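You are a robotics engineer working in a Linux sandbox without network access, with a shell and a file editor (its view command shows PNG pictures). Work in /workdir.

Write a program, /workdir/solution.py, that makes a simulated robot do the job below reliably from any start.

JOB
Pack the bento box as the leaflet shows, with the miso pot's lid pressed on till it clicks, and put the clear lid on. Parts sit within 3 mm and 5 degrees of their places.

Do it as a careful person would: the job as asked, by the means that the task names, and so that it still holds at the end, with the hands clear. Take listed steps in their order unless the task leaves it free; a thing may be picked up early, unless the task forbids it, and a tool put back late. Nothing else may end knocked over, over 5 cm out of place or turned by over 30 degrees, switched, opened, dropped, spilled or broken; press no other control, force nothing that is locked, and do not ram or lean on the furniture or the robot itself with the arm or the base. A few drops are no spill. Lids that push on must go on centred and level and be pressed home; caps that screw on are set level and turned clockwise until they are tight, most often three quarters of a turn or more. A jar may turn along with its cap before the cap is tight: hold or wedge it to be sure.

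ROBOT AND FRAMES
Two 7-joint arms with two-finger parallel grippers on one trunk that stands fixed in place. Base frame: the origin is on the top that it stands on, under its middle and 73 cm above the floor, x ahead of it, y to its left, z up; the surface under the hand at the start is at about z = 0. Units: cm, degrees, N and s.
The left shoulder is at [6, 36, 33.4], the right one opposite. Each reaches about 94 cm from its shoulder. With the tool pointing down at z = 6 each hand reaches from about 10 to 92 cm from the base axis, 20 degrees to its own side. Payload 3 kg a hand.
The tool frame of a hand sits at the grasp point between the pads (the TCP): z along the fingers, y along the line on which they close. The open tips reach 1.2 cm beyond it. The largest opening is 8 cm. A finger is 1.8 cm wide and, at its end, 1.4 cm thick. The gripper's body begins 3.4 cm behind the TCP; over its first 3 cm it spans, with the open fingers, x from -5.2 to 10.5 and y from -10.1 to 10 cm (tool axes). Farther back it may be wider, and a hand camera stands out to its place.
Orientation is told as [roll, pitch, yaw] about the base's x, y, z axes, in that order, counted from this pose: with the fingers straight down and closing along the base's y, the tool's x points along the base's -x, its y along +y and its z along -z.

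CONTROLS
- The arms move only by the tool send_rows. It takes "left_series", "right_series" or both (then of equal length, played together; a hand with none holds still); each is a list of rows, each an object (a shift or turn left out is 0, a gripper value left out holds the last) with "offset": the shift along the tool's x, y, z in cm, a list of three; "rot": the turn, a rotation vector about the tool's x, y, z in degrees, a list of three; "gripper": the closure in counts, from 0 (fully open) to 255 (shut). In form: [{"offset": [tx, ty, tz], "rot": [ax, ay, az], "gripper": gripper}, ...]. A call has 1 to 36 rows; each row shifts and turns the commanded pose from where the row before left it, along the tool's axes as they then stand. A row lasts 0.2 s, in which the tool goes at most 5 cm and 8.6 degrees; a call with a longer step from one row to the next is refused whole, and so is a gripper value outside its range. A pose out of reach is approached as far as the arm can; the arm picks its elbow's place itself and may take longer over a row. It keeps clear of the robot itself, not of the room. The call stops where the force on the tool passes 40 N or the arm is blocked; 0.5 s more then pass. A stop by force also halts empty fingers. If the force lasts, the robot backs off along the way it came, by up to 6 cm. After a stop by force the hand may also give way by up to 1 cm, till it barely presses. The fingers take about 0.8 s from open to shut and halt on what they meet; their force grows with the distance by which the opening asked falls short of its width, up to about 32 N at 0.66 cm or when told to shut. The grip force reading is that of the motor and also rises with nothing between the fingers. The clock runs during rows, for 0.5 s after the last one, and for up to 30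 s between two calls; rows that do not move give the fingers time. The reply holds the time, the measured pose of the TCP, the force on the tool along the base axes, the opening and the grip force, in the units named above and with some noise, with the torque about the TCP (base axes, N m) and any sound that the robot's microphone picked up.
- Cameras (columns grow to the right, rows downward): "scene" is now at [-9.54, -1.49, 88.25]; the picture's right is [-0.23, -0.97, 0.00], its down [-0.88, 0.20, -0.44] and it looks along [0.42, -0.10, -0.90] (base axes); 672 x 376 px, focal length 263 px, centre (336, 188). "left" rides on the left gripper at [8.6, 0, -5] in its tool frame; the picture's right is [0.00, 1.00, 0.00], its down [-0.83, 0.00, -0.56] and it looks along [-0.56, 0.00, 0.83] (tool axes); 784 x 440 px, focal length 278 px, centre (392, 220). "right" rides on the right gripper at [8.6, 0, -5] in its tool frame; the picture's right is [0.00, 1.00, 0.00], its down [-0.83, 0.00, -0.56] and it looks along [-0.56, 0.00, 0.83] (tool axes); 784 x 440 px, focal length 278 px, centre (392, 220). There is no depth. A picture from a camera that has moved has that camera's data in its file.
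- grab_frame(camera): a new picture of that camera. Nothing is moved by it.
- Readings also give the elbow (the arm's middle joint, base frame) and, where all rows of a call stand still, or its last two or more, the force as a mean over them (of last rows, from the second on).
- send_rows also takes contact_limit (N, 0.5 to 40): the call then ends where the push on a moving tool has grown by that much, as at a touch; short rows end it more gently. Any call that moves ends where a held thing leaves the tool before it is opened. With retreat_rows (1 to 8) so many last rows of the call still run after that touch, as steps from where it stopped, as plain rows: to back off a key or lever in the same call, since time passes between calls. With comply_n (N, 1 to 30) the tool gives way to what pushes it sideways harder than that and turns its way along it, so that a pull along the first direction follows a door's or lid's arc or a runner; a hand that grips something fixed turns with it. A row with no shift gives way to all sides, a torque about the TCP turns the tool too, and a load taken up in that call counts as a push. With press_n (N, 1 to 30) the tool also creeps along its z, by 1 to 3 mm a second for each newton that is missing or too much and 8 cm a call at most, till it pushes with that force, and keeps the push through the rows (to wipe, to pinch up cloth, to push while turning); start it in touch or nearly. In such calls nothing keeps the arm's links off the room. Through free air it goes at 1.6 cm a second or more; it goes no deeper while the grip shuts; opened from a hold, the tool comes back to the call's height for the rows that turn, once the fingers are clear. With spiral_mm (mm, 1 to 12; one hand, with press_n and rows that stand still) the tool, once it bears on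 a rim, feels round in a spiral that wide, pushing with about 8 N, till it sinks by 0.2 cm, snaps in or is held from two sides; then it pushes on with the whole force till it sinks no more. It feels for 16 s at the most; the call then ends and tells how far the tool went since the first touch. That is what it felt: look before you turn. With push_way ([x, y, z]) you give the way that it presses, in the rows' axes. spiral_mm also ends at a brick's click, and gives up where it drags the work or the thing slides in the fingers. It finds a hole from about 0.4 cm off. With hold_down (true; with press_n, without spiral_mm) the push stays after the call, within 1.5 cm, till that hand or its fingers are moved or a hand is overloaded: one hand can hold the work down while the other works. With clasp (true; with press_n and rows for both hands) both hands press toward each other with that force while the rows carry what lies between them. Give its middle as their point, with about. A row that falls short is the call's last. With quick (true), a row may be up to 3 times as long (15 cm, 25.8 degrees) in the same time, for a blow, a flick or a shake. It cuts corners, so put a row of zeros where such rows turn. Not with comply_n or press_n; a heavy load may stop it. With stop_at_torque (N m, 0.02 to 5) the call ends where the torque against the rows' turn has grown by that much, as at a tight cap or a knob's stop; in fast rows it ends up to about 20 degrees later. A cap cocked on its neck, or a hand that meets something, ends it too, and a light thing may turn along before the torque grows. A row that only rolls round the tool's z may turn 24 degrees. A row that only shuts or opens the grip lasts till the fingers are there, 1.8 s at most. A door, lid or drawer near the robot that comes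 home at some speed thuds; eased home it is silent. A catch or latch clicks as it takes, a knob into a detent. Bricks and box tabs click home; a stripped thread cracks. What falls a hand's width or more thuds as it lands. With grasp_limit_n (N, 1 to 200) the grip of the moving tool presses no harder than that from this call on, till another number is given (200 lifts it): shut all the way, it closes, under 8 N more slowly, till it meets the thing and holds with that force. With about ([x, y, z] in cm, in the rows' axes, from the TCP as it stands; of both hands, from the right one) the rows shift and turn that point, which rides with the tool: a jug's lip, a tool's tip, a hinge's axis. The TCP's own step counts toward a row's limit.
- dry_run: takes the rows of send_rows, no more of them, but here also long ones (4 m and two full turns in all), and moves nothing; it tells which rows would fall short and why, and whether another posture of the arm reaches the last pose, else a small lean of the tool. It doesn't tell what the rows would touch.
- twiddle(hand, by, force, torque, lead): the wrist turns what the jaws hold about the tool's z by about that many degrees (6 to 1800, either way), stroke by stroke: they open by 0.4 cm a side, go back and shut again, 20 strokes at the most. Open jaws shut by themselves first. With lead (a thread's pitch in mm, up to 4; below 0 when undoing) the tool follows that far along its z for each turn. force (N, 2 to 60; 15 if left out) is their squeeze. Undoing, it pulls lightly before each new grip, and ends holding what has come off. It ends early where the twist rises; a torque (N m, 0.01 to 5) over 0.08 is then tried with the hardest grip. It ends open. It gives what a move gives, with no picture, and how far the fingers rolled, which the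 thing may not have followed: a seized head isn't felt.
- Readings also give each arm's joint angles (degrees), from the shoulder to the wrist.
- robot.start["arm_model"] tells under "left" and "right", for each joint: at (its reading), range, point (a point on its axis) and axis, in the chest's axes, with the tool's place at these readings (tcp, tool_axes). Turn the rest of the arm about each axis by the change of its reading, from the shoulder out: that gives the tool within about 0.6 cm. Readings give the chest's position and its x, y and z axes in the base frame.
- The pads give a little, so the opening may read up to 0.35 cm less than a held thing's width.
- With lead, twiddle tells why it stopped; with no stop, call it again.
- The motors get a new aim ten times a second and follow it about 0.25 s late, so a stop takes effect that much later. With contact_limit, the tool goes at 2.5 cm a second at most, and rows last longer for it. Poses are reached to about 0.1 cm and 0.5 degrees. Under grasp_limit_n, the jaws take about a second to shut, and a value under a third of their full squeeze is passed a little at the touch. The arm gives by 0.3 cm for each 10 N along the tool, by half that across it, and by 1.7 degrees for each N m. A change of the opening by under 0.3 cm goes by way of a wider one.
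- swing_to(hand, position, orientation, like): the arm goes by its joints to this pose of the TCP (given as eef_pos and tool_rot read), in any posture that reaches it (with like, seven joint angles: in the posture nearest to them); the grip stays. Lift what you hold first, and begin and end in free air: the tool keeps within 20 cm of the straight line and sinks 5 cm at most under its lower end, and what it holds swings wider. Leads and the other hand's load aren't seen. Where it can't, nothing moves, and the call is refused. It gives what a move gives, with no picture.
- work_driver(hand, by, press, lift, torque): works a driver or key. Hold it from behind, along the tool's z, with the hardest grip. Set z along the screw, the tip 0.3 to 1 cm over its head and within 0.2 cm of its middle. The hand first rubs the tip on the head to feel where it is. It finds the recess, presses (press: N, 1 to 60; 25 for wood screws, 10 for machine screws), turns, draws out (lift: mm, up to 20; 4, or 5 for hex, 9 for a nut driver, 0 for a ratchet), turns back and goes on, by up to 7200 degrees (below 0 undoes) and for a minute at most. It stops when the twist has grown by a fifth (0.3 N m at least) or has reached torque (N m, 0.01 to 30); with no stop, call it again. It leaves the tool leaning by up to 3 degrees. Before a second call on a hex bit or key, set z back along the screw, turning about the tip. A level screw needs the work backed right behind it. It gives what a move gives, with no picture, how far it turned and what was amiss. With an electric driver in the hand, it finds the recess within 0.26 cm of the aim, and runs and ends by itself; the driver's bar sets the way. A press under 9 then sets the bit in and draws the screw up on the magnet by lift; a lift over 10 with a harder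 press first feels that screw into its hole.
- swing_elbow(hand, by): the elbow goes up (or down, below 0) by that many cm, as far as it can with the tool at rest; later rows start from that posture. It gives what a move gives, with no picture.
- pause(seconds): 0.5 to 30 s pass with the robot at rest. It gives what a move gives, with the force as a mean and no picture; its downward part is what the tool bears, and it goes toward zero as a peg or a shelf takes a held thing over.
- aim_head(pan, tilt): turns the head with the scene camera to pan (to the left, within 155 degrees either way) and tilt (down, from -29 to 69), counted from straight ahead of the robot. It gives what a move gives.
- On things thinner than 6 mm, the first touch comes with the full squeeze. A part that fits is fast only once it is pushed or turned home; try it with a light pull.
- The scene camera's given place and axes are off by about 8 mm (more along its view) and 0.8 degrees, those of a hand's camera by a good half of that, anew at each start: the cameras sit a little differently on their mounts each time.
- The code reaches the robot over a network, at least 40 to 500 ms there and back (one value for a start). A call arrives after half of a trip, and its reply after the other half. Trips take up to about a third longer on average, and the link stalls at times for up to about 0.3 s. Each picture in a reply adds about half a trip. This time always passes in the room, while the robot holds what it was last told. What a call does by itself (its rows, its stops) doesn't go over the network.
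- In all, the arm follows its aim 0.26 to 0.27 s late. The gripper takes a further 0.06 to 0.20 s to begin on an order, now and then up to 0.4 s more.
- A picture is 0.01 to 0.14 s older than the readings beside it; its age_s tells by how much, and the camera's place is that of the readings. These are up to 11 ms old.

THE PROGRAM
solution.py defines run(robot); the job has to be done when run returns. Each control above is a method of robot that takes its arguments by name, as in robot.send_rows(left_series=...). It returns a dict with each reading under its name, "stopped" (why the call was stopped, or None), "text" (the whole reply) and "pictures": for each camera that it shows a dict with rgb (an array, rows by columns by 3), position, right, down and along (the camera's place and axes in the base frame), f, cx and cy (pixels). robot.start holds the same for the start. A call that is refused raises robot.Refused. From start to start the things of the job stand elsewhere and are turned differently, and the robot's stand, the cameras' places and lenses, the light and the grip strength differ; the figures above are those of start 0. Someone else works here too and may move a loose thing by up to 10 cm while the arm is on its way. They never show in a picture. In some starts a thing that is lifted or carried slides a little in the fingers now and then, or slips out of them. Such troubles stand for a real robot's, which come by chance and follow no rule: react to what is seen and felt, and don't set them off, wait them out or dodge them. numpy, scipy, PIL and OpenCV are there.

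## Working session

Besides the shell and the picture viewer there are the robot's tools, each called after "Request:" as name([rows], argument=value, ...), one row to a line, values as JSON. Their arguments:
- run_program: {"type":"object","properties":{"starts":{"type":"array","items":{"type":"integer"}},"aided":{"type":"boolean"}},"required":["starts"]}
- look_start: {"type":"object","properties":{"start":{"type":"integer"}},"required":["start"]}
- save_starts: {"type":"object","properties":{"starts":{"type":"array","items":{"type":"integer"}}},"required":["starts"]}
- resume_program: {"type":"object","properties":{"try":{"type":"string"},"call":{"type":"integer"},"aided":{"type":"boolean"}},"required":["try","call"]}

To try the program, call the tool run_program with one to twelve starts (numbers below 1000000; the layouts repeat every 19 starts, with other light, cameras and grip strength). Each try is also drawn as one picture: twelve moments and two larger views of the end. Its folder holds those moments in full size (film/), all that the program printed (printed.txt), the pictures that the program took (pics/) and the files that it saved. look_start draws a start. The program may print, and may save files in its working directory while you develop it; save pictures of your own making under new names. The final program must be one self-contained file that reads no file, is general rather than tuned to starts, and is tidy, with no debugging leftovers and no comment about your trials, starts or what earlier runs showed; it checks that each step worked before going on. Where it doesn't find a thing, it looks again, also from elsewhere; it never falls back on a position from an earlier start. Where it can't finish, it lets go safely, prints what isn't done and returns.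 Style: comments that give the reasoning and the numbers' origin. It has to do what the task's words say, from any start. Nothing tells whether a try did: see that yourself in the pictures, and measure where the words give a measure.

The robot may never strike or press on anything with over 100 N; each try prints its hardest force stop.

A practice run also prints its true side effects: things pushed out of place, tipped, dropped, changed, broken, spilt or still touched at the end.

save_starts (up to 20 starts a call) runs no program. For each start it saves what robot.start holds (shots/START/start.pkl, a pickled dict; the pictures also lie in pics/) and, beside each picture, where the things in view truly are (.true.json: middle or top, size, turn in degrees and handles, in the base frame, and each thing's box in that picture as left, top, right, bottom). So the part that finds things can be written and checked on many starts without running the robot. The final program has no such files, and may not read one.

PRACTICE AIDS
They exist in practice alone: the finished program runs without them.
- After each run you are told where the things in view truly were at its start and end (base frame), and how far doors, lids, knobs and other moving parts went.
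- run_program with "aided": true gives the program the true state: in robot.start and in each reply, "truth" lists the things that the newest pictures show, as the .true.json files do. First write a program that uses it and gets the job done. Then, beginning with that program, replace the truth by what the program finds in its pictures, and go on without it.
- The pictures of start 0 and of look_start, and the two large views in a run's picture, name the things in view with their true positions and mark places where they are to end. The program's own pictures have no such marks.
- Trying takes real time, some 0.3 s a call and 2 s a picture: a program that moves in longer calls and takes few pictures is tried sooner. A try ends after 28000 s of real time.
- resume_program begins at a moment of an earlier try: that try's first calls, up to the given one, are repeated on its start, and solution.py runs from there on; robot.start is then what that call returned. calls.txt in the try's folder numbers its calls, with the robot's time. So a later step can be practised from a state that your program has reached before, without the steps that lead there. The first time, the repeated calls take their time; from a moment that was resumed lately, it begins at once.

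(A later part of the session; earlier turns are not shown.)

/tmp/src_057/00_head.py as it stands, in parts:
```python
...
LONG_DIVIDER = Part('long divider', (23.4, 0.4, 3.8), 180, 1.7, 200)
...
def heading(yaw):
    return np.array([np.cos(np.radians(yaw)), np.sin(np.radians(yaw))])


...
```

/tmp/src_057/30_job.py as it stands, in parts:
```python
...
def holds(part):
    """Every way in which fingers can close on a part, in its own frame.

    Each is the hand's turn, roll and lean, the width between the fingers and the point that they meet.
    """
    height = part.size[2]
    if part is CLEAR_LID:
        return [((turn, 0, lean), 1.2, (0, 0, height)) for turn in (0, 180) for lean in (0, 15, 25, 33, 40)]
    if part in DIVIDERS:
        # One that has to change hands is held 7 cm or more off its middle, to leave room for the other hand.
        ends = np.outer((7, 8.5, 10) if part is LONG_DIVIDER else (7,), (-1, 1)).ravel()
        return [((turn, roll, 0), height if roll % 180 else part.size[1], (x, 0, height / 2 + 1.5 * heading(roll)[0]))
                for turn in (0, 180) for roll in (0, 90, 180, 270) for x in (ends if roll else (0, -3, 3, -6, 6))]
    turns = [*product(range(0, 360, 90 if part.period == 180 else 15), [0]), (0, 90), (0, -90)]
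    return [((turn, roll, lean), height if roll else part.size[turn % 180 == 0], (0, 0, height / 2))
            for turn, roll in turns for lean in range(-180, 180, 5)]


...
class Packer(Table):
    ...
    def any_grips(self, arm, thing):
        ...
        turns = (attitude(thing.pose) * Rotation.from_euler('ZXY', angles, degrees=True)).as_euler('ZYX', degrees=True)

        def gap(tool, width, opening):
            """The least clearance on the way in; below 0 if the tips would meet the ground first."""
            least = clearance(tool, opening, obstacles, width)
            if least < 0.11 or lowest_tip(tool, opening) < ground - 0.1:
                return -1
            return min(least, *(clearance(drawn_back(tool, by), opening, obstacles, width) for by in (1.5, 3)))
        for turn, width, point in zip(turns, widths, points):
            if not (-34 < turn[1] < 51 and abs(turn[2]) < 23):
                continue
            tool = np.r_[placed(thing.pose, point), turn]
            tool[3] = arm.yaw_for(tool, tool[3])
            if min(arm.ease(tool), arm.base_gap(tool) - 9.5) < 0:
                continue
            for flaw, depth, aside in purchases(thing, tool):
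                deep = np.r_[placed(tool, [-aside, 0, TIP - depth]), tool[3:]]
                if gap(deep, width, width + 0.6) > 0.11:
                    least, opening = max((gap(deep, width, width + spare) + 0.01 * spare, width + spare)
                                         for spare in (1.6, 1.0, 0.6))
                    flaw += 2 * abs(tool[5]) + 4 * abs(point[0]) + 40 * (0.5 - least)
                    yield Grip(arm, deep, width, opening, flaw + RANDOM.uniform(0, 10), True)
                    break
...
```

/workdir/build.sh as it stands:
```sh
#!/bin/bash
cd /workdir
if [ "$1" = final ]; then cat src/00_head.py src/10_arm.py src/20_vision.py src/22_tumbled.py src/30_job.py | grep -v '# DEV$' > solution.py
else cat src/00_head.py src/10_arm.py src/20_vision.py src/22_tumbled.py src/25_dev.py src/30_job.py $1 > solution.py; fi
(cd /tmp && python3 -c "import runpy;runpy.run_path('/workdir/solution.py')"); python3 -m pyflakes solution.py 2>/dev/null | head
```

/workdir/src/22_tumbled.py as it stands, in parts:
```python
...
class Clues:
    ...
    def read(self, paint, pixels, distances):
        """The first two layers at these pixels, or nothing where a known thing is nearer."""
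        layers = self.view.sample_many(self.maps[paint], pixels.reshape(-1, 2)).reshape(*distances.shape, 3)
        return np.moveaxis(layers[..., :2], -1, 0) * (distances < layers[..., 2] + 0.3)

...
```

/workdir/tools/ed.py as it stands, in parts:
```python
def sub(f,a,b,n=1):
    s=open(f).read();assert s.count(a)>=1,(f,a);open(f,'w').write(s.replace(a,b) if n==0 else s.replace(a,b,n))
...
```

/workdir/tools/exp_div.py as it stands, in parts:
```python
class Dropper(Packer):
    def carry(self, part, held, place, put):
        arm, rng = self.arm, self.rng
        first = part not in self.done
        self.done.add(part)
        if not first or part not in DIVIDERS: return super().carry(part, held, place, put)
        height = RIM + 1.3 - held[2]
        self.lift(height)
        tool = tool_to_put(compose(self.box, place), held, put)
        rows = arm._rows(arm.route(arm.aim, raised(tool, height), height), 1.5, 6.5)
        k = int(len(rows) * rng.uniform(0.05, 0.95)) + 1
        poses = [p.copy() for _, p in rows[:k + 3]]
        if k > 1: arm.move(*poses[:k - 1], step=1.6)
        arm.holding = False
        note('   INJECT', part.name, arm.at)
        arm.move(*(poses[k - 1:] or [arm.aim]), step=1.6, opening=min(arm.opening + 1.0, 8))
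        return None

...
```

View /workdir/runs/057_start106/pics/066_right.png

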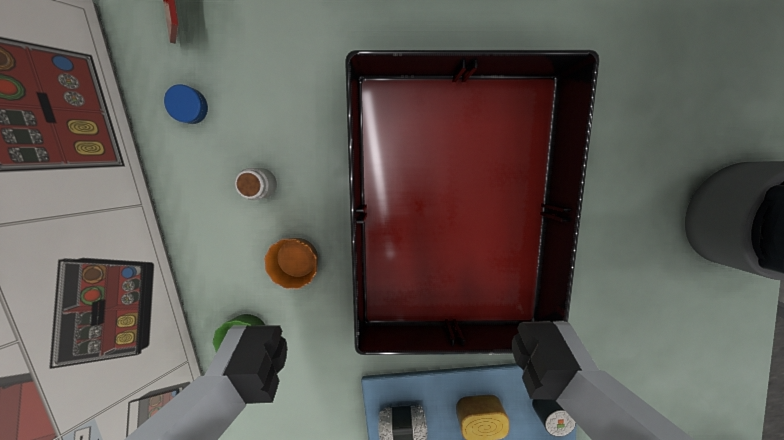

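```bash
cd /workdir && cut -c1-200 runs/057_start106/notes.txt | grep -v "slot plain" | sed -n 51,100p
```

```text
   search 0.22 [33.24 -6.79  1.28] true [46.4, -33.2, 2.6] yaw -96 tilt 39
   [pic 20 call 53 t 126 find]
   search 0.48 [ 45.98 -31.46   4.61] true [46.4, -33.2, 2.6] yaw -96 tilt 39
   [pic 21 call 55 t 132 look_round]
   [pic 22 call 57 t 134 look_round]
   [pic 23 call 60 t 139 look_round]
   [pic 24 call 62 t 142 look_round]
   examine long divider 0.82 [ 46.5  -33.1    2.31] [-96.28   0.15  35.55] tilt 36 true [46.4, -33.2, 2.6] yaw -96 tilt 39
   LIES [ 47.6  -33.21   0.76 -96.28   0.15  35.55] tilt 36
REVIEW
   [pic 25 call 64 t 156 locate_box]
   box [-0.01 -0.03  0.   -0.28] 0.89 err [-0.04  0.1   0.    0.02]
   DRAG long divider [ 46.5  -33.1    2.31] [ 46.5  -33.1    5.17 172.02   0.     0.  ] [1.2 0. ] -29.30
 [ 1.19 -0.05 -1.74 -0.22  0.2  -0.2 ]
   FIND long divider
   [pic 26 call 73 t 184 locate_box]
   box [ 0.01 -0.05  0.   -0.11] 0.82 err [-0.03  0.06  0.   -0.09]
   [pic 27 call 76 t 189 look_round]
   [pic 28 call 78 t 191 look_round]
   [pic 29 call 80 t 194 look_round]
   [pic 30 call 82 t 197 look_round]
   examine long divider 0.75 [ 45.92 -33.26   2.46] [-95.36  -0.31  35.69] tilt 36 true [46.0, -33.3, 2.6] yaw -95 tilt 39
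   LIES [ 47.02 -33.38   0.92 -95.36  -0.31  35.69] tilt 36
   DRAG long divider [ 45.92 -33.26   2.46] [ 46.47 -33.26   5.32 171.91   0.     0.  ] [2.2 0. ] -19.83
   NO NUDGE [-0.05  0.04 -0.9  -0.01  0.1  -0.1 ]
   FIND long divider
   [pic 31 call 92 t 228 locate_box]
   box [ 0.08 -0.05  0.    0.01] 0.76 err [ 0.05  0.01  0.   -0.08]
   [pic 32 call 94 t 233 look_round]
   [pic 33 call 96 t 236 look_round]
   [pic 34 call 99 t 240 look_round]
   [pic 35 call 101 t 244 look_round]
   examine long divider 0.71 [ 45.62 -33.3    2.46] [-94.39  -0.15  36.75] tilt 37 true [45.7, -33.4, 2.6] yaw -94 tilt 39
   LIES [ 46.75 -33.39   0.93 -94.39  -0.15  36.75] tilt 37
   DRAG long divider [ 45.62 -33.3    2.46] [ 45.74 -37.35   5.55  -8.08 -20.     0.  ] [1.69 1.41] -44.57
   NO NUDGE [-0.08 -0.02 -0.94 -0.02  0.1   0.  ]
   FIND long divider
   [pic 36 call 111 t 280 locate_box]
   box [-0.08  0.12  0.    0.12] 0.94 err [-0.03  0.13  0.    0.04]
   [pic 37 call 113 t 284 look_round]
   [pic 38 call 116 t 290 look_round]
   [pic 39 call 118 t 294 look_round]
   [pic 40 call 120 t 297 look_round]
   examine long divider 0.52 [ 45.67 -33.38   2.38] [ 85.95   0.28 -35.7 ] tilt 36 true [45.7, -33.4, 2.6] yaw -94 tilt 40
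   LIES [ 46.77 -33.47   0.84  85.95   0.28 -35.7 ] tilt 36
   DRAG long divider [ 45.67 -33.38   2.38] [ 46.9  -29.26   5.47  -7.96 -20.     0.  ] [2.07 0.75] -23.47
   NO NUDGE [ 0.06  0.   -0.95  0.36 -0.2  -0.1 ]
   FIND long divider
   [pic 41 call 129 t 328 locate_box]
   box [-0.02 -0.03  0.   -0.08] 0.86 err [-0.05  0.1   0.   -0.04]
```

View /workdir/runs/057_start106/pics/069_right.png

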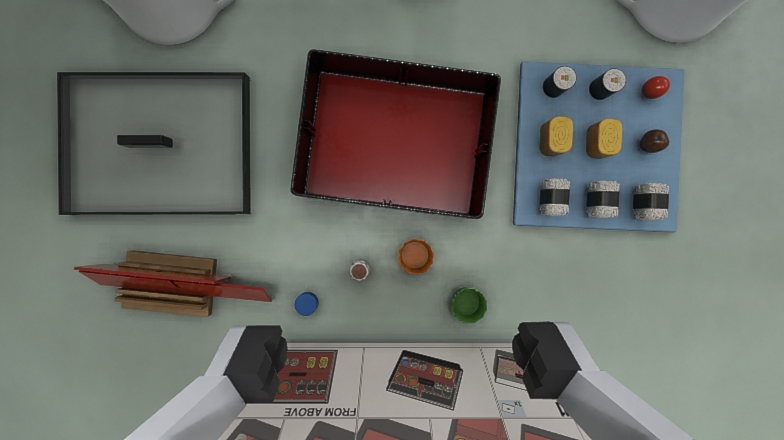

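```bash
cd /workdir && python3 - <<'E'
exec(open('/workdir/tools/ed.py').read())
sub(J,"""        ends = np.outer((7, 8.5, 10) if part is LONG_DIVIDER else (7,), (-1, 1)).ravel()
        return [((turn, roll, 0), height if roll % 180 else part.size[1], (x, 0, height / 2 + 1.5 * heading(roll)[0]))
                for turn in (0, 180) for roll in (0, 90, 180, 270) for x in (ends if roll else (0, -3, 3, -6, 6))]
""","""        ends = np.outer((7, 8.5, 10) if part is LONG_DIVIDER else (7,), (-1, 1)).ravel()
        return [((turn, roll, 0), height if roll % 180 else part.size[1], (x, 0, height / 2 + 1.5 * heading(roll)[0]))
                for turn in (0, 180) for roll in (0, 90, 180, 270)
                for x in (ends if roll else (0, -3, 3, -6, 6, *ends))]
""")
sub(J,"""        for turn, width, point in zip(turns, widths, points):
            if not (-34 < turn[1] < 51 and abs(turn[2]) < 23):
                continue
""","""        for turn, width, point in zip(turns, widths, points):
            # The closing fingers right a divider that leans up to 25 degrees more than they do.
            if width < 1 and abs(turn[2]) < 47:
                turn[2] = np.clip(turn[2], -22, 22)
            if not (-34 < turn[1] < 51 and abs(turn[2]) < 23):
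                continue
""")
E
sed -e 's/rng.uniform(0.05, 0.95)/rng.uniform(0.0, 0.22)/' tools/exp_div.py > tools/exp_rack.py
cat /tmp/bd.sh; sed -n 518,552p src/30_job.py; sed -n 341,362p src/30_job.py; cat src/25_dev.py | sed -n 1,59p
```

```text
#!/bin/bash
cd /workdir; cat src/00_head.py src/10_arm.py src/20_vision.py src/22_tumbled.py src/25_dev.py src/30_job.py > /tmp/dev.py

    def obstacles(self, *but):
        """Points all over the box, the other things, the leaflet's foot and the dividers' rack (12 x 8 x 2.2)."""
        others = [thing for thing in self.things if thing not in but]
        first, second = (thing.pose if thing.home is None else thing.home
                         for thing in self.things if thing.part in DIVIDERS)
        rack = np.r_[(first[:2] + second[:2]) / 2, 0, first[3]]
        foot = [[x, LEAN * z, z] for x in np.linspace(-21, 21, 61) for z in range(5)]
        return np.vstack([wall_points(BOX, self.box), wall_points(BOX, self.box, 0.4), placed(self.arm.leaflet, foot),
                          placed(rack, np.mgrid[-6:6:16j, -4:4:11j, 1.2:2.2:2j].reshape(3, -1).T),
                          *(wall_points(thing.part, thing.pose) for thing in others),
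                          *(surface(thing.part, thing.pose) for thing in others if not thing.part.large)])

    def free_spots(self, thing):
        """Poses on the board or table with room all round: near ones that both hands reach first, its own last."""
        view = self.look_from(32, 18, 30, self.arm.sign * 45.0)
        xs, ys = np.arange(9, 49, 0.25), np.arange(-30, 45, 0.25)
        own, spots = np.zeros_like(view.clear), []
        if thing.tumbled and not thing.part.large:
            cv2.fillConvexPoly(own, cv2.convexHull(view.project(surface(thing.part, thing.pose)).astype(np.int32)), 1)
            own = cv2.dilate(own, np.ones((11, 11)))
        for paint, z in (('board', BOARD), ('table', 0.0)):
            bare = cv2.blur(view.from_above((view.paint(paint) + own) * view.clear, xs, ys, z), (3, 3)) > 0.5
            room = cv2.distanceTransform(np.pad(bare, 1).astype(np.uint8), cv2.DIST_L2, 5)[1:-1, 1:-1] * 0.25
            spots += [np.array([xs[i], ys[j], z, self.box[3]]) for i, j in np.argwhere(room[::6, ::6] > 3.6) * 6]

        def remoteness(spot):
            eases = (arm.ease(np.r_[spot[:2], TRAVEL + 1, 90 * arm.sign, 0, 0]) for arm in self.arms.values())
            distance = apart(spot, thing.middle)
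            return (distance + 40 * (distance < 4) + 30 * sum(max(0, 3 - ease) for ease in eases)
                    + 2 * max(0, 20 - spot[0]) + 60 * sum(apart(spot, end) < 5 for end in self.dead_ends))
        # Where there are many, those next to each other tell nothing new.
        return sorted(spots, key=remoteness)[::min(len(spots) // 25 + 1, 4)]



    def survey(self):
        """Finds all that is still to be packed, looking from one station after another."""
        wanted = [part for part, _ in LEAFLET]
        self.things = [thing for thing in self.things if thing.place is not None]
        for thing in self.things:
            wanted.remove(thing.part)
        views = [self.look_from(*station) for station in STATIONS[:2]]
        for station in STATIONS[2:]:
            views.append(self.look_from(*station))
            for part in SEARCH_ORDER:
                found = [entry for view in views if part in wanted
                         for entry in self.candidates(view, part, view.position, 0.75 * view.position[2])]
                for sureness, pose in sorted(found, key=lambda entry: -entry[0]):
                    if part in wanted and not self.taken(part, pose) and self.believable(sureness, pose):
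                        self.things.append(Thing(part, pose))
                        wanted.remove(part)
                        note('found', part.name, pose, sureness, DEV.error(part, pose))  # DEV
            if not wanted:
                return
            views = []
        raise Trouble('not found: ' + ', '.join(part.name for part in wanted))
import pickle,sys,traceback
np.set_printoptions(suppress=True,precision=2,linewidth=250)
TRACE=open('trace.txt','w',buffering=1)
NOTES=open('notes.txt','w',buffering=1)
def note(*a): print(*[('%.2f'%x if isinstance(x,float) else x) for x in a if x is not None],file=NOTES)
class Dev:
    def __init__(s): s.log=[];s.T=None;s.tag=None;s.calls=0;s.clock=0
    def wrap(s,robot):
        class R:
            Refused=robot.Refused;start=robot.start
            def __getattr__(_,n):
                def call(**k):
                    s.calls+=1;r=getattr(robot,n)(**k);s.clock=r.get('clock',s.clock)
                    try:
                        fr=[x.name for x in traceback.extract_stack()[-8:-1] if x.name not in('_send','move','<listcomp>','<genexpr>')][-3:];me=sys._getframe(1).f_locals.get('self');me=me if isinstance(me,Arm) else me.arm;sd=me.side
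                        if n=='dry_run': print(s.calls,n,sd,'/'.join(fr),r['text'][:600].replace('\n',' | '),file=TRACE)
                        elif n!='grab_frame':
                            at=np.r_[r[sd+'_eef_pos'],r[sd+'_tool_rot'][::-1]];e=at-me.aim;e[3]=wrap(e[3])
                            print(s.calls,'t%.0f'%s.clock,n[:5],sd[0],'/'.join(fr),'n%d'%len(k.get(sd+'_series',[])),'at',at.round(1),'e',e,'o%.2f'%r[sd+'_opening'],'F',np.round(r[sd+'_wrist_force'],1),'J',np.round(r[sd+'_joint angles']).astype(int),s.extra(r,300),file=TRACE)
                    except Exception as x: print(s.calls,n,'trace failed',repr(x),file=TRACE)
                    if n=='grab_frame':
                        s.T=r.get('truth');f=sys._getframe(1);P=f.f_locals['self'];a=P.arm
                        names=[x.name for x in traceback.extract_stack()[-6:-1] if x.name not in('look','look_from','look_down_on','<listcomp>','mark')]
                        s.log.append(dict(tag=s.tag or names[-1],side=a.side,truth=s.T or [],at=a.at,opening=a.opening,holding=a.holding,mount=P.mounts.get(a.side),box=P.box,call=s.calls,colour=P.colours.get(a.side),things=[(t.part.name,t.pose.copy()) for t in P.things]));s.tag=None
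                        pickle.dump(s.log,open('log.pkl','wb'));note('   [pic %d call %d t %.0f %s]'%(len(s.log)-1,s.calls,s.clock,s.log[-1]['tag']))
                    elif 'heard' in r.get('text','') or (r.get('stopped') and 'as much as was asked' not in r.get('text','')): note('   <%d>'%s.calls,s.extra(r))
                    return r
                return call
        return R()
    def extra(s,a,n=110):
        t=a['text'] if isinstance(a,dict) else a.text
        return ' | '.join(l[:n].replace('; the commanded pose is now the measured one','') for l in t.split('\n') if not l.startswith(('left','right','chest','head','clock','truth','stops so far')))
    def true(s,part,near):
        c=[t for t in s.T or [] if t['name']==part.name]
        if not c: return None,None
        t=min(c,key=lambda t:apart(t['centre'],near));return np.array([*t['centre'][:2],t['foot_top_z'][0],t['yaw']],float),t
    def error(s,part,pose):
        p,t=s.true(part,pose)
        if p is None: return None
        e=pose-p;e[3]=wrap(e[3],part.period) if part.period else 0
        return 'err %s'%e+(' tilt %d'%t['tilt'] if t['tilt']>1 else '')
    def slide(s,arm,part,held):
        p,t=s.true(part,arm.at)
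        if p is None: return None
        e=relative(arm.at[:4],p)-held;e[3]=wrap(e[3],part.period) if part.period else 0
        return 'slide %s tilt %d'%(e,t['tilt'])
    def result(s,part,pose,place,box):
        p,t=s.true(part,pose);b,_=s.true(BOX,pose)
        if p is None or b is None: return None
        b[3]=-90+wrap(b[3]+90,180);b[3]=np.clip(box[3],b[3]-.5,b[3]+.5);e=relative(b,p)-place;e[3]=wrap(e[3],part.period) if part.period else 0
        return '%s tilt %d top %.1f'%(e,t['tilt'],t['foot_top_z'][1])
    def lying(s,part,near):
        c=[t for t in s.T or [] if t['name']==part.name]
        if not c: return None
        t=min(c,key=lambda t:apart(t['centre'],near));return 'true %s yaw %d tilt %d'%(t['centre'],t['yaw'],t['tilt'])
    def mark(s,P,tag): s.tag=tag;P.look()
DEV=Dev()
```

```bash
cd /workdir && sed -e 's/k = int(len(rows) \* rng.uniform(0.05, 0.95)) + 1/u = rng.uniform(0.05, 0.95); u = u if u < 0.3 else (u - 0.3) \/ 3; k = int(len(rows) * u) + 1/' tools/exp_div.py > tools/exp_rack.py && grep -n "u = rng" tools/exp_rack.py && ./build.sh tools/exp_rack.py
```

```text
13:        u = rng.uniform(0.05, 0.95); u = u if u < 0.3 else (u - 0.3) / 3; k = int(len(rows) * u) + 1
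```

Request:
run_program(starts=[106,102,105,110,111,112,113,114], aided=true)

```text
start 106: the program crashed; ended at 498 s after 225 calls; force stops 0; side effects: none; picture: runs/058_start106/film.png
truly, at the start (base frame, cm): bento box middle [27.2, -4.5, 2.4], turned -98.0 degrees; long divider middle [48.3, -36.3, 2.9], turned -97.0 degrees; short divider middle [44.8, -35.9, 2.9], turned -97.0 degrees; rice roll middle [35.8, 29.8, 2.3], turned -93.0 degrees; rice roll middle [35.4, 23.3, 2.3], turned -93.0 degrees; rice roll middle [35.1, 16.8, 2.3], turned -93.0 degrees; omelette slice middle [27.2, 23.7, 2.0], turned -93.0 degrees; omelette slice middle [26.9, 17.2, 2.0], turned -93.0 degrees; sushi roll middle [19.9, 24.1, 2.1], turned -93.0 degrees; sushi roll middle [19.6, 17.6, 2.1], turned -93.0 degrees; cherry tomato middle [20.3, 30.8, 2.1], turned -93.0 degrees; meatball middle [27.6, 30.4, 2.2], turned -93.0 degrees; green side cup middle [49.6, 5.3, 1.0], turned -102.0 degrees; orange side cup middle [42.9, -1.8, 1.0], turned -83.0 degrees; miso pot middle [44.7, -9.5, 1.3], turned -59.0 degrees; bento lid middle [27.2, -37.6, 1.7], turned -90.0 degrees
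truly, at the end (base frame, cm): bento box middle [27.0, -4.6, 2.4], turned -98.0 degrees; long divider middle [27.0, -4.6, 2.4], turned -98.0 degrees; short divider middle [26.9, -4.6, 2.4], turned -8.0 degrees; rice roll middle [35.8, 29.8, 2.3], turned -93.0 degrees; rice roll middle [35.4, 23.3, 2.3], turned -93.0 degrees; rice roll middle [35.1, 16.8, 2.3], turned -93.0 degrees; omelette slice middle [27.2, 23.7, 2.0], turned -93.0 degrees; omelette slice middle [26.9, 17.2, 2.0], turned -93.0 degrees; sushi roll middle [19.9, 24.1, 2.1], turned -93.0 degrees; sushi roll middle [19.6, 17.6, 2.1], turned -93.0 degrees; cherry tomato middle [20.3, 30.8, 2.1], turned -93.0 degrees; meatball middle [27.6, 30.4, 2.2], turned -93.0 degrees; green side cup middle [49.6, 5.3, 1.0], turned -102.0 degrees; orange side cup middle [42.9, -1.8, 1.0], turned -83.0 degrees; miso pot middle [44.7, -9.5, 1.3], turned -59.0 degrees; bento lid middle [27.2, -37.6, 1.7], turned -90.0 degrees
Stopped: dividers are in
Traceback (most recent call last):
  File "solution.py", line 2934, in run
    raise RuntimeError('practice harness, not the solution')
RuntimeError: practice harness, not the solution

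start 102: the program crashed; ended at 382 s after 212 calls; force stops 0; side effects: none; picture: runs/058_start102/film.png
truly, at the start (base frame, cm): bento box middle [29.1, -3.8, 2.4], turned -94.0 degrees; long divider middle [43.0, -36.2, 2.9], turned -60.0 degrees; short divider middle [39.8, -38.0, 2.9], turned -60.0 degrees; rice roll middle [43.1, 32.9, 2.3], turned -76.0 degrees; rice roll middle [44.6, 26.5, 2.3], turned -76.0 degrees; rice roll middle [46.1, 20.2, 2.3], turned -76.0 degrees; omelette slice middle [36.6, 24.6, 2.0], turned -76.0 degrees; omelette slice middle [38.2, 18.3, 2.0], turned -76.0 degrees; sushi roll middle [29.6, 22.9, 2.1], turned -76.0 degrees; sushi roll middle [31.1, 16.6, 2.1], turned -76.0 degrees; cherry tomato middle [28.0, 29.4, 2.1], turned -76.0 degrees; meatball middle [35.1, 31.1, 2.2], turned -76.0 degrees; green side cup middle [44.1, 6.0, 1.0], turned -101.0 degrees; orange side cup middle [50.1, -7.4, 1.0], turned -90.0 degrees; miso pot middle [42.4, -7.2, 1.3], turned -103.0 degrees; bento lid middle [23.1, -33.0, 1.7], turned -90.0 degrees
truly, at the end (base frame, cm): bento box middle [28.9, -4.2, 2.4], turned -95.0 degrees; long divider middle [28.9, -4.2, 2.4], turned -95.0 degrees; short divider middle [28.9, -4.2, 2.4], turned 175.0 degrees; rice roll middle [43.1, 32.9, 2.3], turned -76.0 degrees; rice roll middle [44.6, 26.5, 2.3], turned -76.0 degrees; rice roll middle [46.1, 20.2, 2.3], turned -76.0 degrees; omelette slice middle [36.6, 24.6, 2.0], turned -76.0 degrees; omelette slice middle [38.2, 18.3, 2.0], turned -76.0 degrees; sushi roll middle [29.6, 22.9, 2.1], turned -76.0 degrees; sushi roll middle [31.1, 16.6, 2.1], turned -76.0 degrees; cherry tomato middle [28.0, 29.4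, 2.1], turned -76.0 degrees; meatball middle [35.1, 31.1, 2.2], turned -76.0 degrees; green side cup middle [44.1, 6.0, 1.0], turned -101.0 degrees; orange side cup middle [50.1, -7.4, 1.0], turned -90.0 degrees; miso pot middle [42.4, -7.2, 1.3], turned -103.0 degrees; bento lid middle [23.3, -33.0, 1.7], turned -90.0 degrees
Stopped: dividers are in
Traceback (most recent call last):
  File "solution.py", line 2934, in run
    raise RuntimeError('practice harness, not the solution')
RuntimeError: practice harness, not the solution

start 105: the program crashed; ended at 251 s after 138 calls; force stops 0; side effects: none; picture: runs/058_start105/film.png
truly, at the start (base frame, cm): bento box middle [29.0, 5.7, 2.4], turned -82.0 degrees; long divider middle [45.5, -22.7, 2.9], turned -84.0 degrees; short divider middle [41.9, -23.0, 2.9], turned -84.0 degrees; rice roll middle [35.6, 42.2, 2.3], turned -84.0 degrees; rice roll middle [36.3, 35.8, 2.3], turned -84.0 degrees; rice roll middle [36.9, 29.3, 2.3], turned -84.0 degrees; omelette slice middle [28.1, 34.9, 2.0], turned -84.0 degrees; omelette slice middle [28.8, 28.5, 2.0], turned -84.0 degrees; sushi roll middle [20.8, 34.2, 2.1], turned -84.0 degrees; sushi roll middle [21.5, 27.7, 2.1], turned -84.0 degrees; meatball middle [27.4, 41.6, 2.2], turned -84.0 degrees; green side cup middle [46.4, 19.3, 1.0], turned -107.0 degrees; orange side cup middle [46.2, 10.0, 1.0], turned -85.0 degrees; miso pot middle [44.3, 2.8, 1.3], turned -92.0 degrees; bento lid middle [23.2, -26.7, 1.7], turned -96.0 degrees; pot lid middle [46.8, -3.1, 0.6], turned 120.0 degrees
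truly, at the end (base frame, cm): bento box middle [29.0, 5.9, 2.4], turned -82.0 degrees; long divider middle [29.0, 5.9, 2.4], turned -82.0 degrees; short divider middle [29.0, 5.9, 2.4], turned -172.0 degrees; rice roll middle [35.6, 42.2, 2.3], turned -84.0 degrees; rice roll middle [36.3, 35.8, 2.3], turned -84.0 degrees; rice roll middle [36.9, 29.3, 2.3], turned -84.0 degrees; omelette slice middle [28.1, 34.9, 2.0], turned -84.0 degrees; omelette slice middle [28.8, 28.5, 2.0], turned -84.0 degrees; sushi roll middle [20.8, 34.2, 2.1], turned -84.0 degrees; sushi roll middle [21.5, 27.7, 2.1], turned -84.0 degrees; meatball middle [27.4, 41.6, 2.2], turned -84.0 degrees; green side cup middle [46.4, 19.3, 1.0], turned -107.0 degrees; orange side cup middle [46.2, 10.0, 1.0], turned -85.0 degrees; miso pot middle [44.3, 2.8, 1.3], turned -92.0 degrees; bento lid middle [23.2, -26.7, 1.7], turned -96.0 degrees; pot lid middle [46.8, -3.1, 0.6], turned 120.0 degrees
Stopped: dividers are in
Traceback (most recent call last):
  File "solution.py", line 2934, in run
    raise RuntimeError('practice harness, not the solution')
RuntimeError: practice harness, not the solution

start 110: the program crashed; ended at 347 s after 200 calls; force stops 0; side effects: none; picture: runs/058_start110/film.png
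truly, at the start (base frame, cm): bento box middle [31.4, -0.4, 2.4], turned -92.0 degrees; long divider middle [49.6, -38.5, 2.9], turned -84.0 degrees; short divider middle [46.0, -38.8, 2.9], turned -84.0 degrees; rice roll middle [42.3, 32.0, 2.3], turned -89.0 degrees; rice roll middle [42.4, 25.5, 2.3], turned -89.0 degrees; rice roll middle [42.5, 19.0, 2.3], turned -89.0 degrees; omelette slice middle [34.2, 25.4, 2.0], turned -89.0 degrees; omelette slice middle [34.3, 18.9, 2.0], turned -89.0 degrees; sushi roll middle [26.9, 25.3, 2.1], turned -89.0 degrees; sushi roll middle [27.0, 18.8, 2.1], turned -89.0 degrees; cherry tomato middle [26.8, 32.0, 2.1], turned -89.0 degrees; meatball middle [34.1, 32.1, 2.2], turned -89.0 degrees; green side cup middle [47.6, 7.7, 1.0], turned -76.0 degrees; orange side cup middle [47.3, -2.2, 1.0], turned -61.0 degrees; miso pot middle [48.0, -10.7, 1.3], turned -86.0 degrees; bento lid middle [30.0, -37.1, 1.7], turned -88.0 degrees
truly, at the end (base frame, cm): bento box middle [31.2, -0.3, 2.4], turned -92.0 degrees; long divider middle [31.3, -0.3, 2.4], turned -92.0 degrees; short divider middle [31.3, -0.3, 2.4], turned 178.0 degrees; rice roll middle [42.3, 32.0, 2.3], turned -89.0 degrees; rice roll middle [42.4, 25.5, 2.3], turned -89.0 degrees; rice roll middle [42.5, 19.0, 2.3], turned -89.0 degrees; omelette slice middle [34.2, 25.4, 2.0], turned -89.0 degrees; omelette slice middle [34.3, 18.9, 2.0], turned -89.0 degrees; sushi roll middle [26.9, 25.3, 2.1], turned -89.0 degrees; sushi roll middle [27.0, 18.8, 2.1], turned -89.0 degrees; cherry tomato middle [26.8, 32.0, 2.1], turned -89.0 degrees; meatball middle [34.1, 32.1, 2.2], turned -89.0 degrees; green side cup middle [47.6, 7.7, 1.0], turned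 -76.0 degrees; orange side cup middle [47.3, -2.2, 1.0], turned -61.0 degrees; miso pot middle [48.0, -10.7, 1.3], turned -86.0 degrees; bento lid middle [30.0, -37.1, 1.7], turned -88.0 degrees
Stopped: dividers are in
Traceback (most recent call last):
  File "solution.py", line 2934, in run
    raise RuntimeError('practice harness, not the solution')
RuntimeError: practice harness, not the solution

start 111: the program crashed; ended at 285 s after 173 calls; force stops 0; side effects: none; picture: runs/058_start111/film.png
truly, at the start (base frame, cm): bento box middle [30.0, -3.3, 2.4], turned -85.0 degrees; long divider middle [49.6, -36.5, 2.9], turned -92.0 degrees; short divider middle [46.0, -36.4, 2.9], turned -92.0 degrees; rice roll middle [39.1, 27.8, 2.3], turned -125.0 degrees; rice roll middle [35.4, 22.5, 2.3], turned -125.0 degrees; rice roll middle [31.7, 17.2, 2.3], turned -125.0 degrees; omelette slice middle [28.6, 27.2, 2.0], turned -125.0 degrees; omelette slice middle [24.9, 21.8, 2.0], turned -125.0 degrees; sushi roll middle [22.6, 31.3, 2.1], turned -125.0 degrees; sushi roll middle [18.9, 26.0, 2.1], turned -125.0 degrees; cherry tomato middle [26.5, 36.8, 2.1], turned -125.0 degrees; meatball middle [32.5, 32.7, 2.2], turned -125.0 degrees; green side cup middle [46.5, 6.9, 1.0], turned -81.0 degrees; orange side cup middle [45.2, -0.7, 1.0], turned -91.0 degrees; miso pot middle [46.4, -10.3, 1.3], turned -82.0 degrees; bento lid middle [29.5, -31.9, 1.7], turned -98.0 degrees
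truly, at the end (base frame, cm): bento box middle [30.3, -3.3, 2.4], turned -85.0 degrees; long divider middle [30.4, -3.3, 2.4], turned -85.0 degrees; short divider middle [30.4, -3.3, 2.4], turned -175.0 degrees; rice roll middle [39.1, 27.8, 2.3], turned -125.0 degrees; rice roll middle [35.4, 22.5, 2.3], turned -125.0 degrees; rice roll middle [31.7, 17.2, 2.3], turned -125.0 degrees; omelette slice middle [28.6, 27.2, 2.0], turned -125.0 degrees; omelette slice middle [24.9, 21.8, 2.0], turned -125.0 degrees; sushi roll middle [22.6, 31.3, 2.1], turned -125.0 degrees; sushi roll middle [18.9, 26.0, 2.1], turned -125.0 degrees; cherry tomato middle [26.5, 36.8, 2.1], turned -125.0 degrees; meatball middle [32.5, 32.7, 2.2], turned -125.0 degrees; green side cup middle [46.5, 6.9, 1.0], turned -81.0 degrees; orange side cup middle [45.2, -0.7, 1.0], turned -91.0 degrees; miso pot middle [46.4, -10.3, 1.3], turned -82.0 degrees; bento lid middle [29.5, -31.9, 1.7], turned -98.0 degrees
Stopped: dividers are in
Traceback (most recent call last):
  File "solution.py", line 2934, in run
    raise RuntimeError('practice harness, not the solution')
RuntimeError: practice harness, not the solution

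start 112: the program crashed; ended at 574 s after 269 calls; force stops 1, the hardest at 40 N; side effects: none; picture: runs/058_start112/film.png
truly, at the start (base frame, cm): bento box middle [30.6, -14.1, 2.4], turned -92.0 degrees; long divider middle [52.1, -47.0, 2.9], turned -120.0 degrees; short divider middle [49.0, -45.3, 2.9], turned -120.0 degrees; rice roll middle [32.5, 20.5, 2.3], turned -103.0 degrees; rice roll middle [31.0, 14.2, 2.3], turned -103.0 degrees; rice roll middle [29.6, 7.8, 2.3], turned -103.0 degrees; omelette slice middle [23.0, 16.0, 2.0], turned -103.0 degrees; omelette slice middle [21.6, 9.7, 2.0], turned -103.0 degrees; sushi roll middle [15.9, 17.6, 2.1], turned -103.0 degrees; sushi roll middle [14.5, 11.3, 2.1], turned -103.0 degrees; cherry tomato middle [17.4, 24.1, 2.1], turned -103.0 degrees; meatball middle [24.5, 22.5, 2.2], turned -103.0 degrees; green side cup middle [45.2, -2.8, 1.0], turned -93.0 degrees; orange side cup middle [45.3, -10.7, 1.0], turned -103.0 degrees; miso pot middle [43.7, -19.7, 1.3], turned -66.0 degrees; bento lid middle [30.2, -44.9, 1.7], turned -90.0 degrees
truly, at the end (base frame, cm): bento box middle [30.5, -14.4, 2.4], turned -92.0 degrees; long divider middle [30.6, -14.4, 2.4], turned 88.0 degrees; short divider middle [30.6, -14.4, 2.4], turned -2.0 degrees; rice roll middle [32.5, 20.5, 2.3], turned -103.0 degrees; rice roll middle [31.0, 14.2, 2.3], turned -103.0 degrees; rice roll middle [29.6, 7.8, 2.3], turned -103.0 degrees; omelette slice middle [23.0, 16.0, 2.0], turned -103.0 degrees; omelette slice middle [21.6, 9.7, 2.0], turned -103.0 degrees; sushi roll middle [15.9, 17.6, 2.1], turned -103.0 degrees; sushi roll middle [14.5, 11.3, 2.1], turned -103.0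 degrees; cherry tomato middle [17.4, 24.1, 2.1], turned -103.0 degrees; meatball middle [24.5, 22.5, 2.2], turned -103.0 degrees; green side cup middle [45.2, -2.8, 1.0], turned -93.0 degrees; orange side cup middle [45.3, -10.7, 1.0], turned -103.0 degrees; miso pot middle [43.7, -19.7, 1.3], turned -66.0 degrees; bento lid middle [30.7, -45.2, 1.7], turned -90.0 degrees
Stopped: dividers are in
Traceback (most recent call last):
  File "solution.py", line 2934, in run
    raise RuntimeError('practice harness, not the solution')
RuntimeError: practice harness, not the solution

start 113: the program crashed; ended at 490 s after 240 calls; force stops 0; side effects: none; picture: runs/058_start113/film.png
truly, at the start (base frame, cm): bento box middle [28.2, -4.7, 2.4], turned -86.0 degrees; long divider middle [48.8, -37.4, 2.9], turned -96.0 degrees; short divider middle [45.2, -37.0, 2.9], turned -96.0 degrees; rice roll middle [33.3, 28.0, 2.3], turned -98.0 degrees; rice roll middle [32.4, 21.6, 2.3], turned -98.0 degrees; rice roll middle [31.4, 15.2, 2.3], turned -98.0 degrees; omelette slice middle [24.2, 22.8, 2.0], turned -98.0 degrees; omelette slice middle [23.3, 16.3, 2.0], turned -98.0 degrees; sushi roll middle [17.0, 23.8, 2.1], turned -98.0 degrees; sushi roll middle [16.1, 17.4, 2.1], turned -98.0 degrees; cherry tomato middle [18.0, 30.5, 2.1], turned -98.0 degrees; meatball middle [25.2, 29.4, 2.2], turned -98.0 degrees; green side cup middle [44.6, 9.5, 1.0], turned -69.0 degrees; orange side cup middle [47.4, -3.3, 1.0], turned -85.0 degrees; miso pot middle [49.1, -10.6, 1.3], turned -73.0 degrees; bento lid middle [29.7, -34.0, 1.7], turned -85.0 degrees
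truly, at the end (base frame, cm): bento box middle [28.5, -4.7, 2.4], turned -86.0 degrees; long divider middle [28.5, -4.7, 2.4], turned -86.0 degrees; short divider middle [28.5, -4.7, 2.4], turned -176.0 degrees; rice roll middle [33.3, 28.0, 2.3], turned -98.0 degrees; rice roll middle [32.4, 21.6, 2.3], turned -98.0 degrees; rice roll middle [31.4, 15.2, 2.3], turned -98.0 degrees; omelette slice middle [24.2, 22.8, 2.0], turned -98.0 degrees; omelette slice middle [23.3, 16.3, 2.0], turned -98.0 degrees; sushi roll middle [17.0, 23.8, 2.1], turned -98.0 degrees; sushi roll middle [16.1, 17.4, 2.1], turned -98.0 degrees; cherry tomato middle [18.0, 30.5, 2.1], turned -98.0 degrees; meatball middle [25.2, 29.4, 2.2], turned -98.0 degrees; green side cup middle [44.6, 9.5, 1.0], turned -69.0 degrees; orange side cup middle [47.4, -3.3, 1.0], turned -85.0 degrees; miso pot middle [49.1, -10.6, 1.3], turned -73.0 degrees; bento lid middle [29.7, -34.0, 1.7], turned -85.0 degrees
Stopped: dividers are in
Traceback (most recent call last):
  File "solution.py", line 2934, in run
    raise RuntimeError('practice harness, not the solution')
RuntimeError: practice harness, not the solution

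start 114: the program crashed; ended at 341 s after 190 calls; force stops 0; side effects: none; picture: runs/058_start114/film.png
truly, at the start (base frame, cm): bento box middle [30.8, -8.9, 2.4], turned -89.0 degrees; long divider middle [47.5, -44.8, 2.9], turned -118.0 degrees; short divider middle [44.4, -43.1, 2.9], turned -118.0 degrees; rice roll middle [29.2, 25.2, 2.3], turned -84.0 degrees; rice roll middle [29.9, 18.7, 2.3], turned -84.0 degrees; rice roll middle [30.7, 12.2, 2.3], turned -84.0 degrees; omelette slice middle [21.8, 17.8, 2.0], turned -84.0 degrees; omelette slice middle [22.5, 11.3, 2.0], turned -84.0 degrees; sushi roll middle [14.5, 17.0, 2.1], turned -84.0 degrees; sushi roll middle [15.3, 10.5, 2.1], turned -84.0 degrees; cherry tomato middle [13.8, 23.6, 2.1], turned -84.0 degrees; meatball middle [21.0, 24.4, 2.2], turned -84.0 degrees; green side cup middle [41.4, 9.4, 1.0], turned -74.0 degrees; orange side cup middle [44.4, -5.3, 1.0], turned -86.0 degrees; miso pot middle [41.4, -25.3, 1.3], turned -78.0 degrees; bento lid middle [23.9, -36.9, 1.7], turned -93.0 degrees
truly, at the end (base frame, cm): bento box middle [31.3, -9.0, 2.4], turned -89.0 degrees; long divider middle [31.4, -9.0, 2.4], turned 91.0 degrees; short divider middle [31.3, -9.0, 2.4], turned -179.0 degrees; rice roll middle [29.2, 25.2, 2.3], turned -84.0 degrees; rice roll middle [29.9, 18.7, 2.3], turned -84.0 degrees; rice roll middle [30.7, 12.2, 2.3], turned -84.0 degrees; omelette slice middle [21.8, 17.8, 2.0], turned -84.0 degrees; omelette slice middle [22.5, 11.3, 2.0], turned -84.0 degrees; sushi roll middle [14.5, 17.0, 2.1], turned -84.0 degrees; sushi roll middle [15.3, 10.5, 2.1], turned -84.0 degrees; cherry tomato middle [13.8, 23.6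, 2.1], turned -84.0 degrees; meatball middle [21.0, 24.4, 2.2], turned -84.0 degrees; green side cup middle [41.4, 9.4, 1.0], turned -74.0 degrees; orange side cup middle [44.4, -5.3, 1.0], turned -86.0 degrees; miso pot middle [41.4, -25.3, 1.3], turned -78.0 degrees; bento lid middle [23.9, -36.9, 1.7], turned -93.0 degrees
Stopped: dividers are in
Traceback (most recent call last):
  File "solution.py", line 2934, in run
    raise RuntimeError('practice harness, not the solution')
RuntimeError: practice harness, not the solution
```

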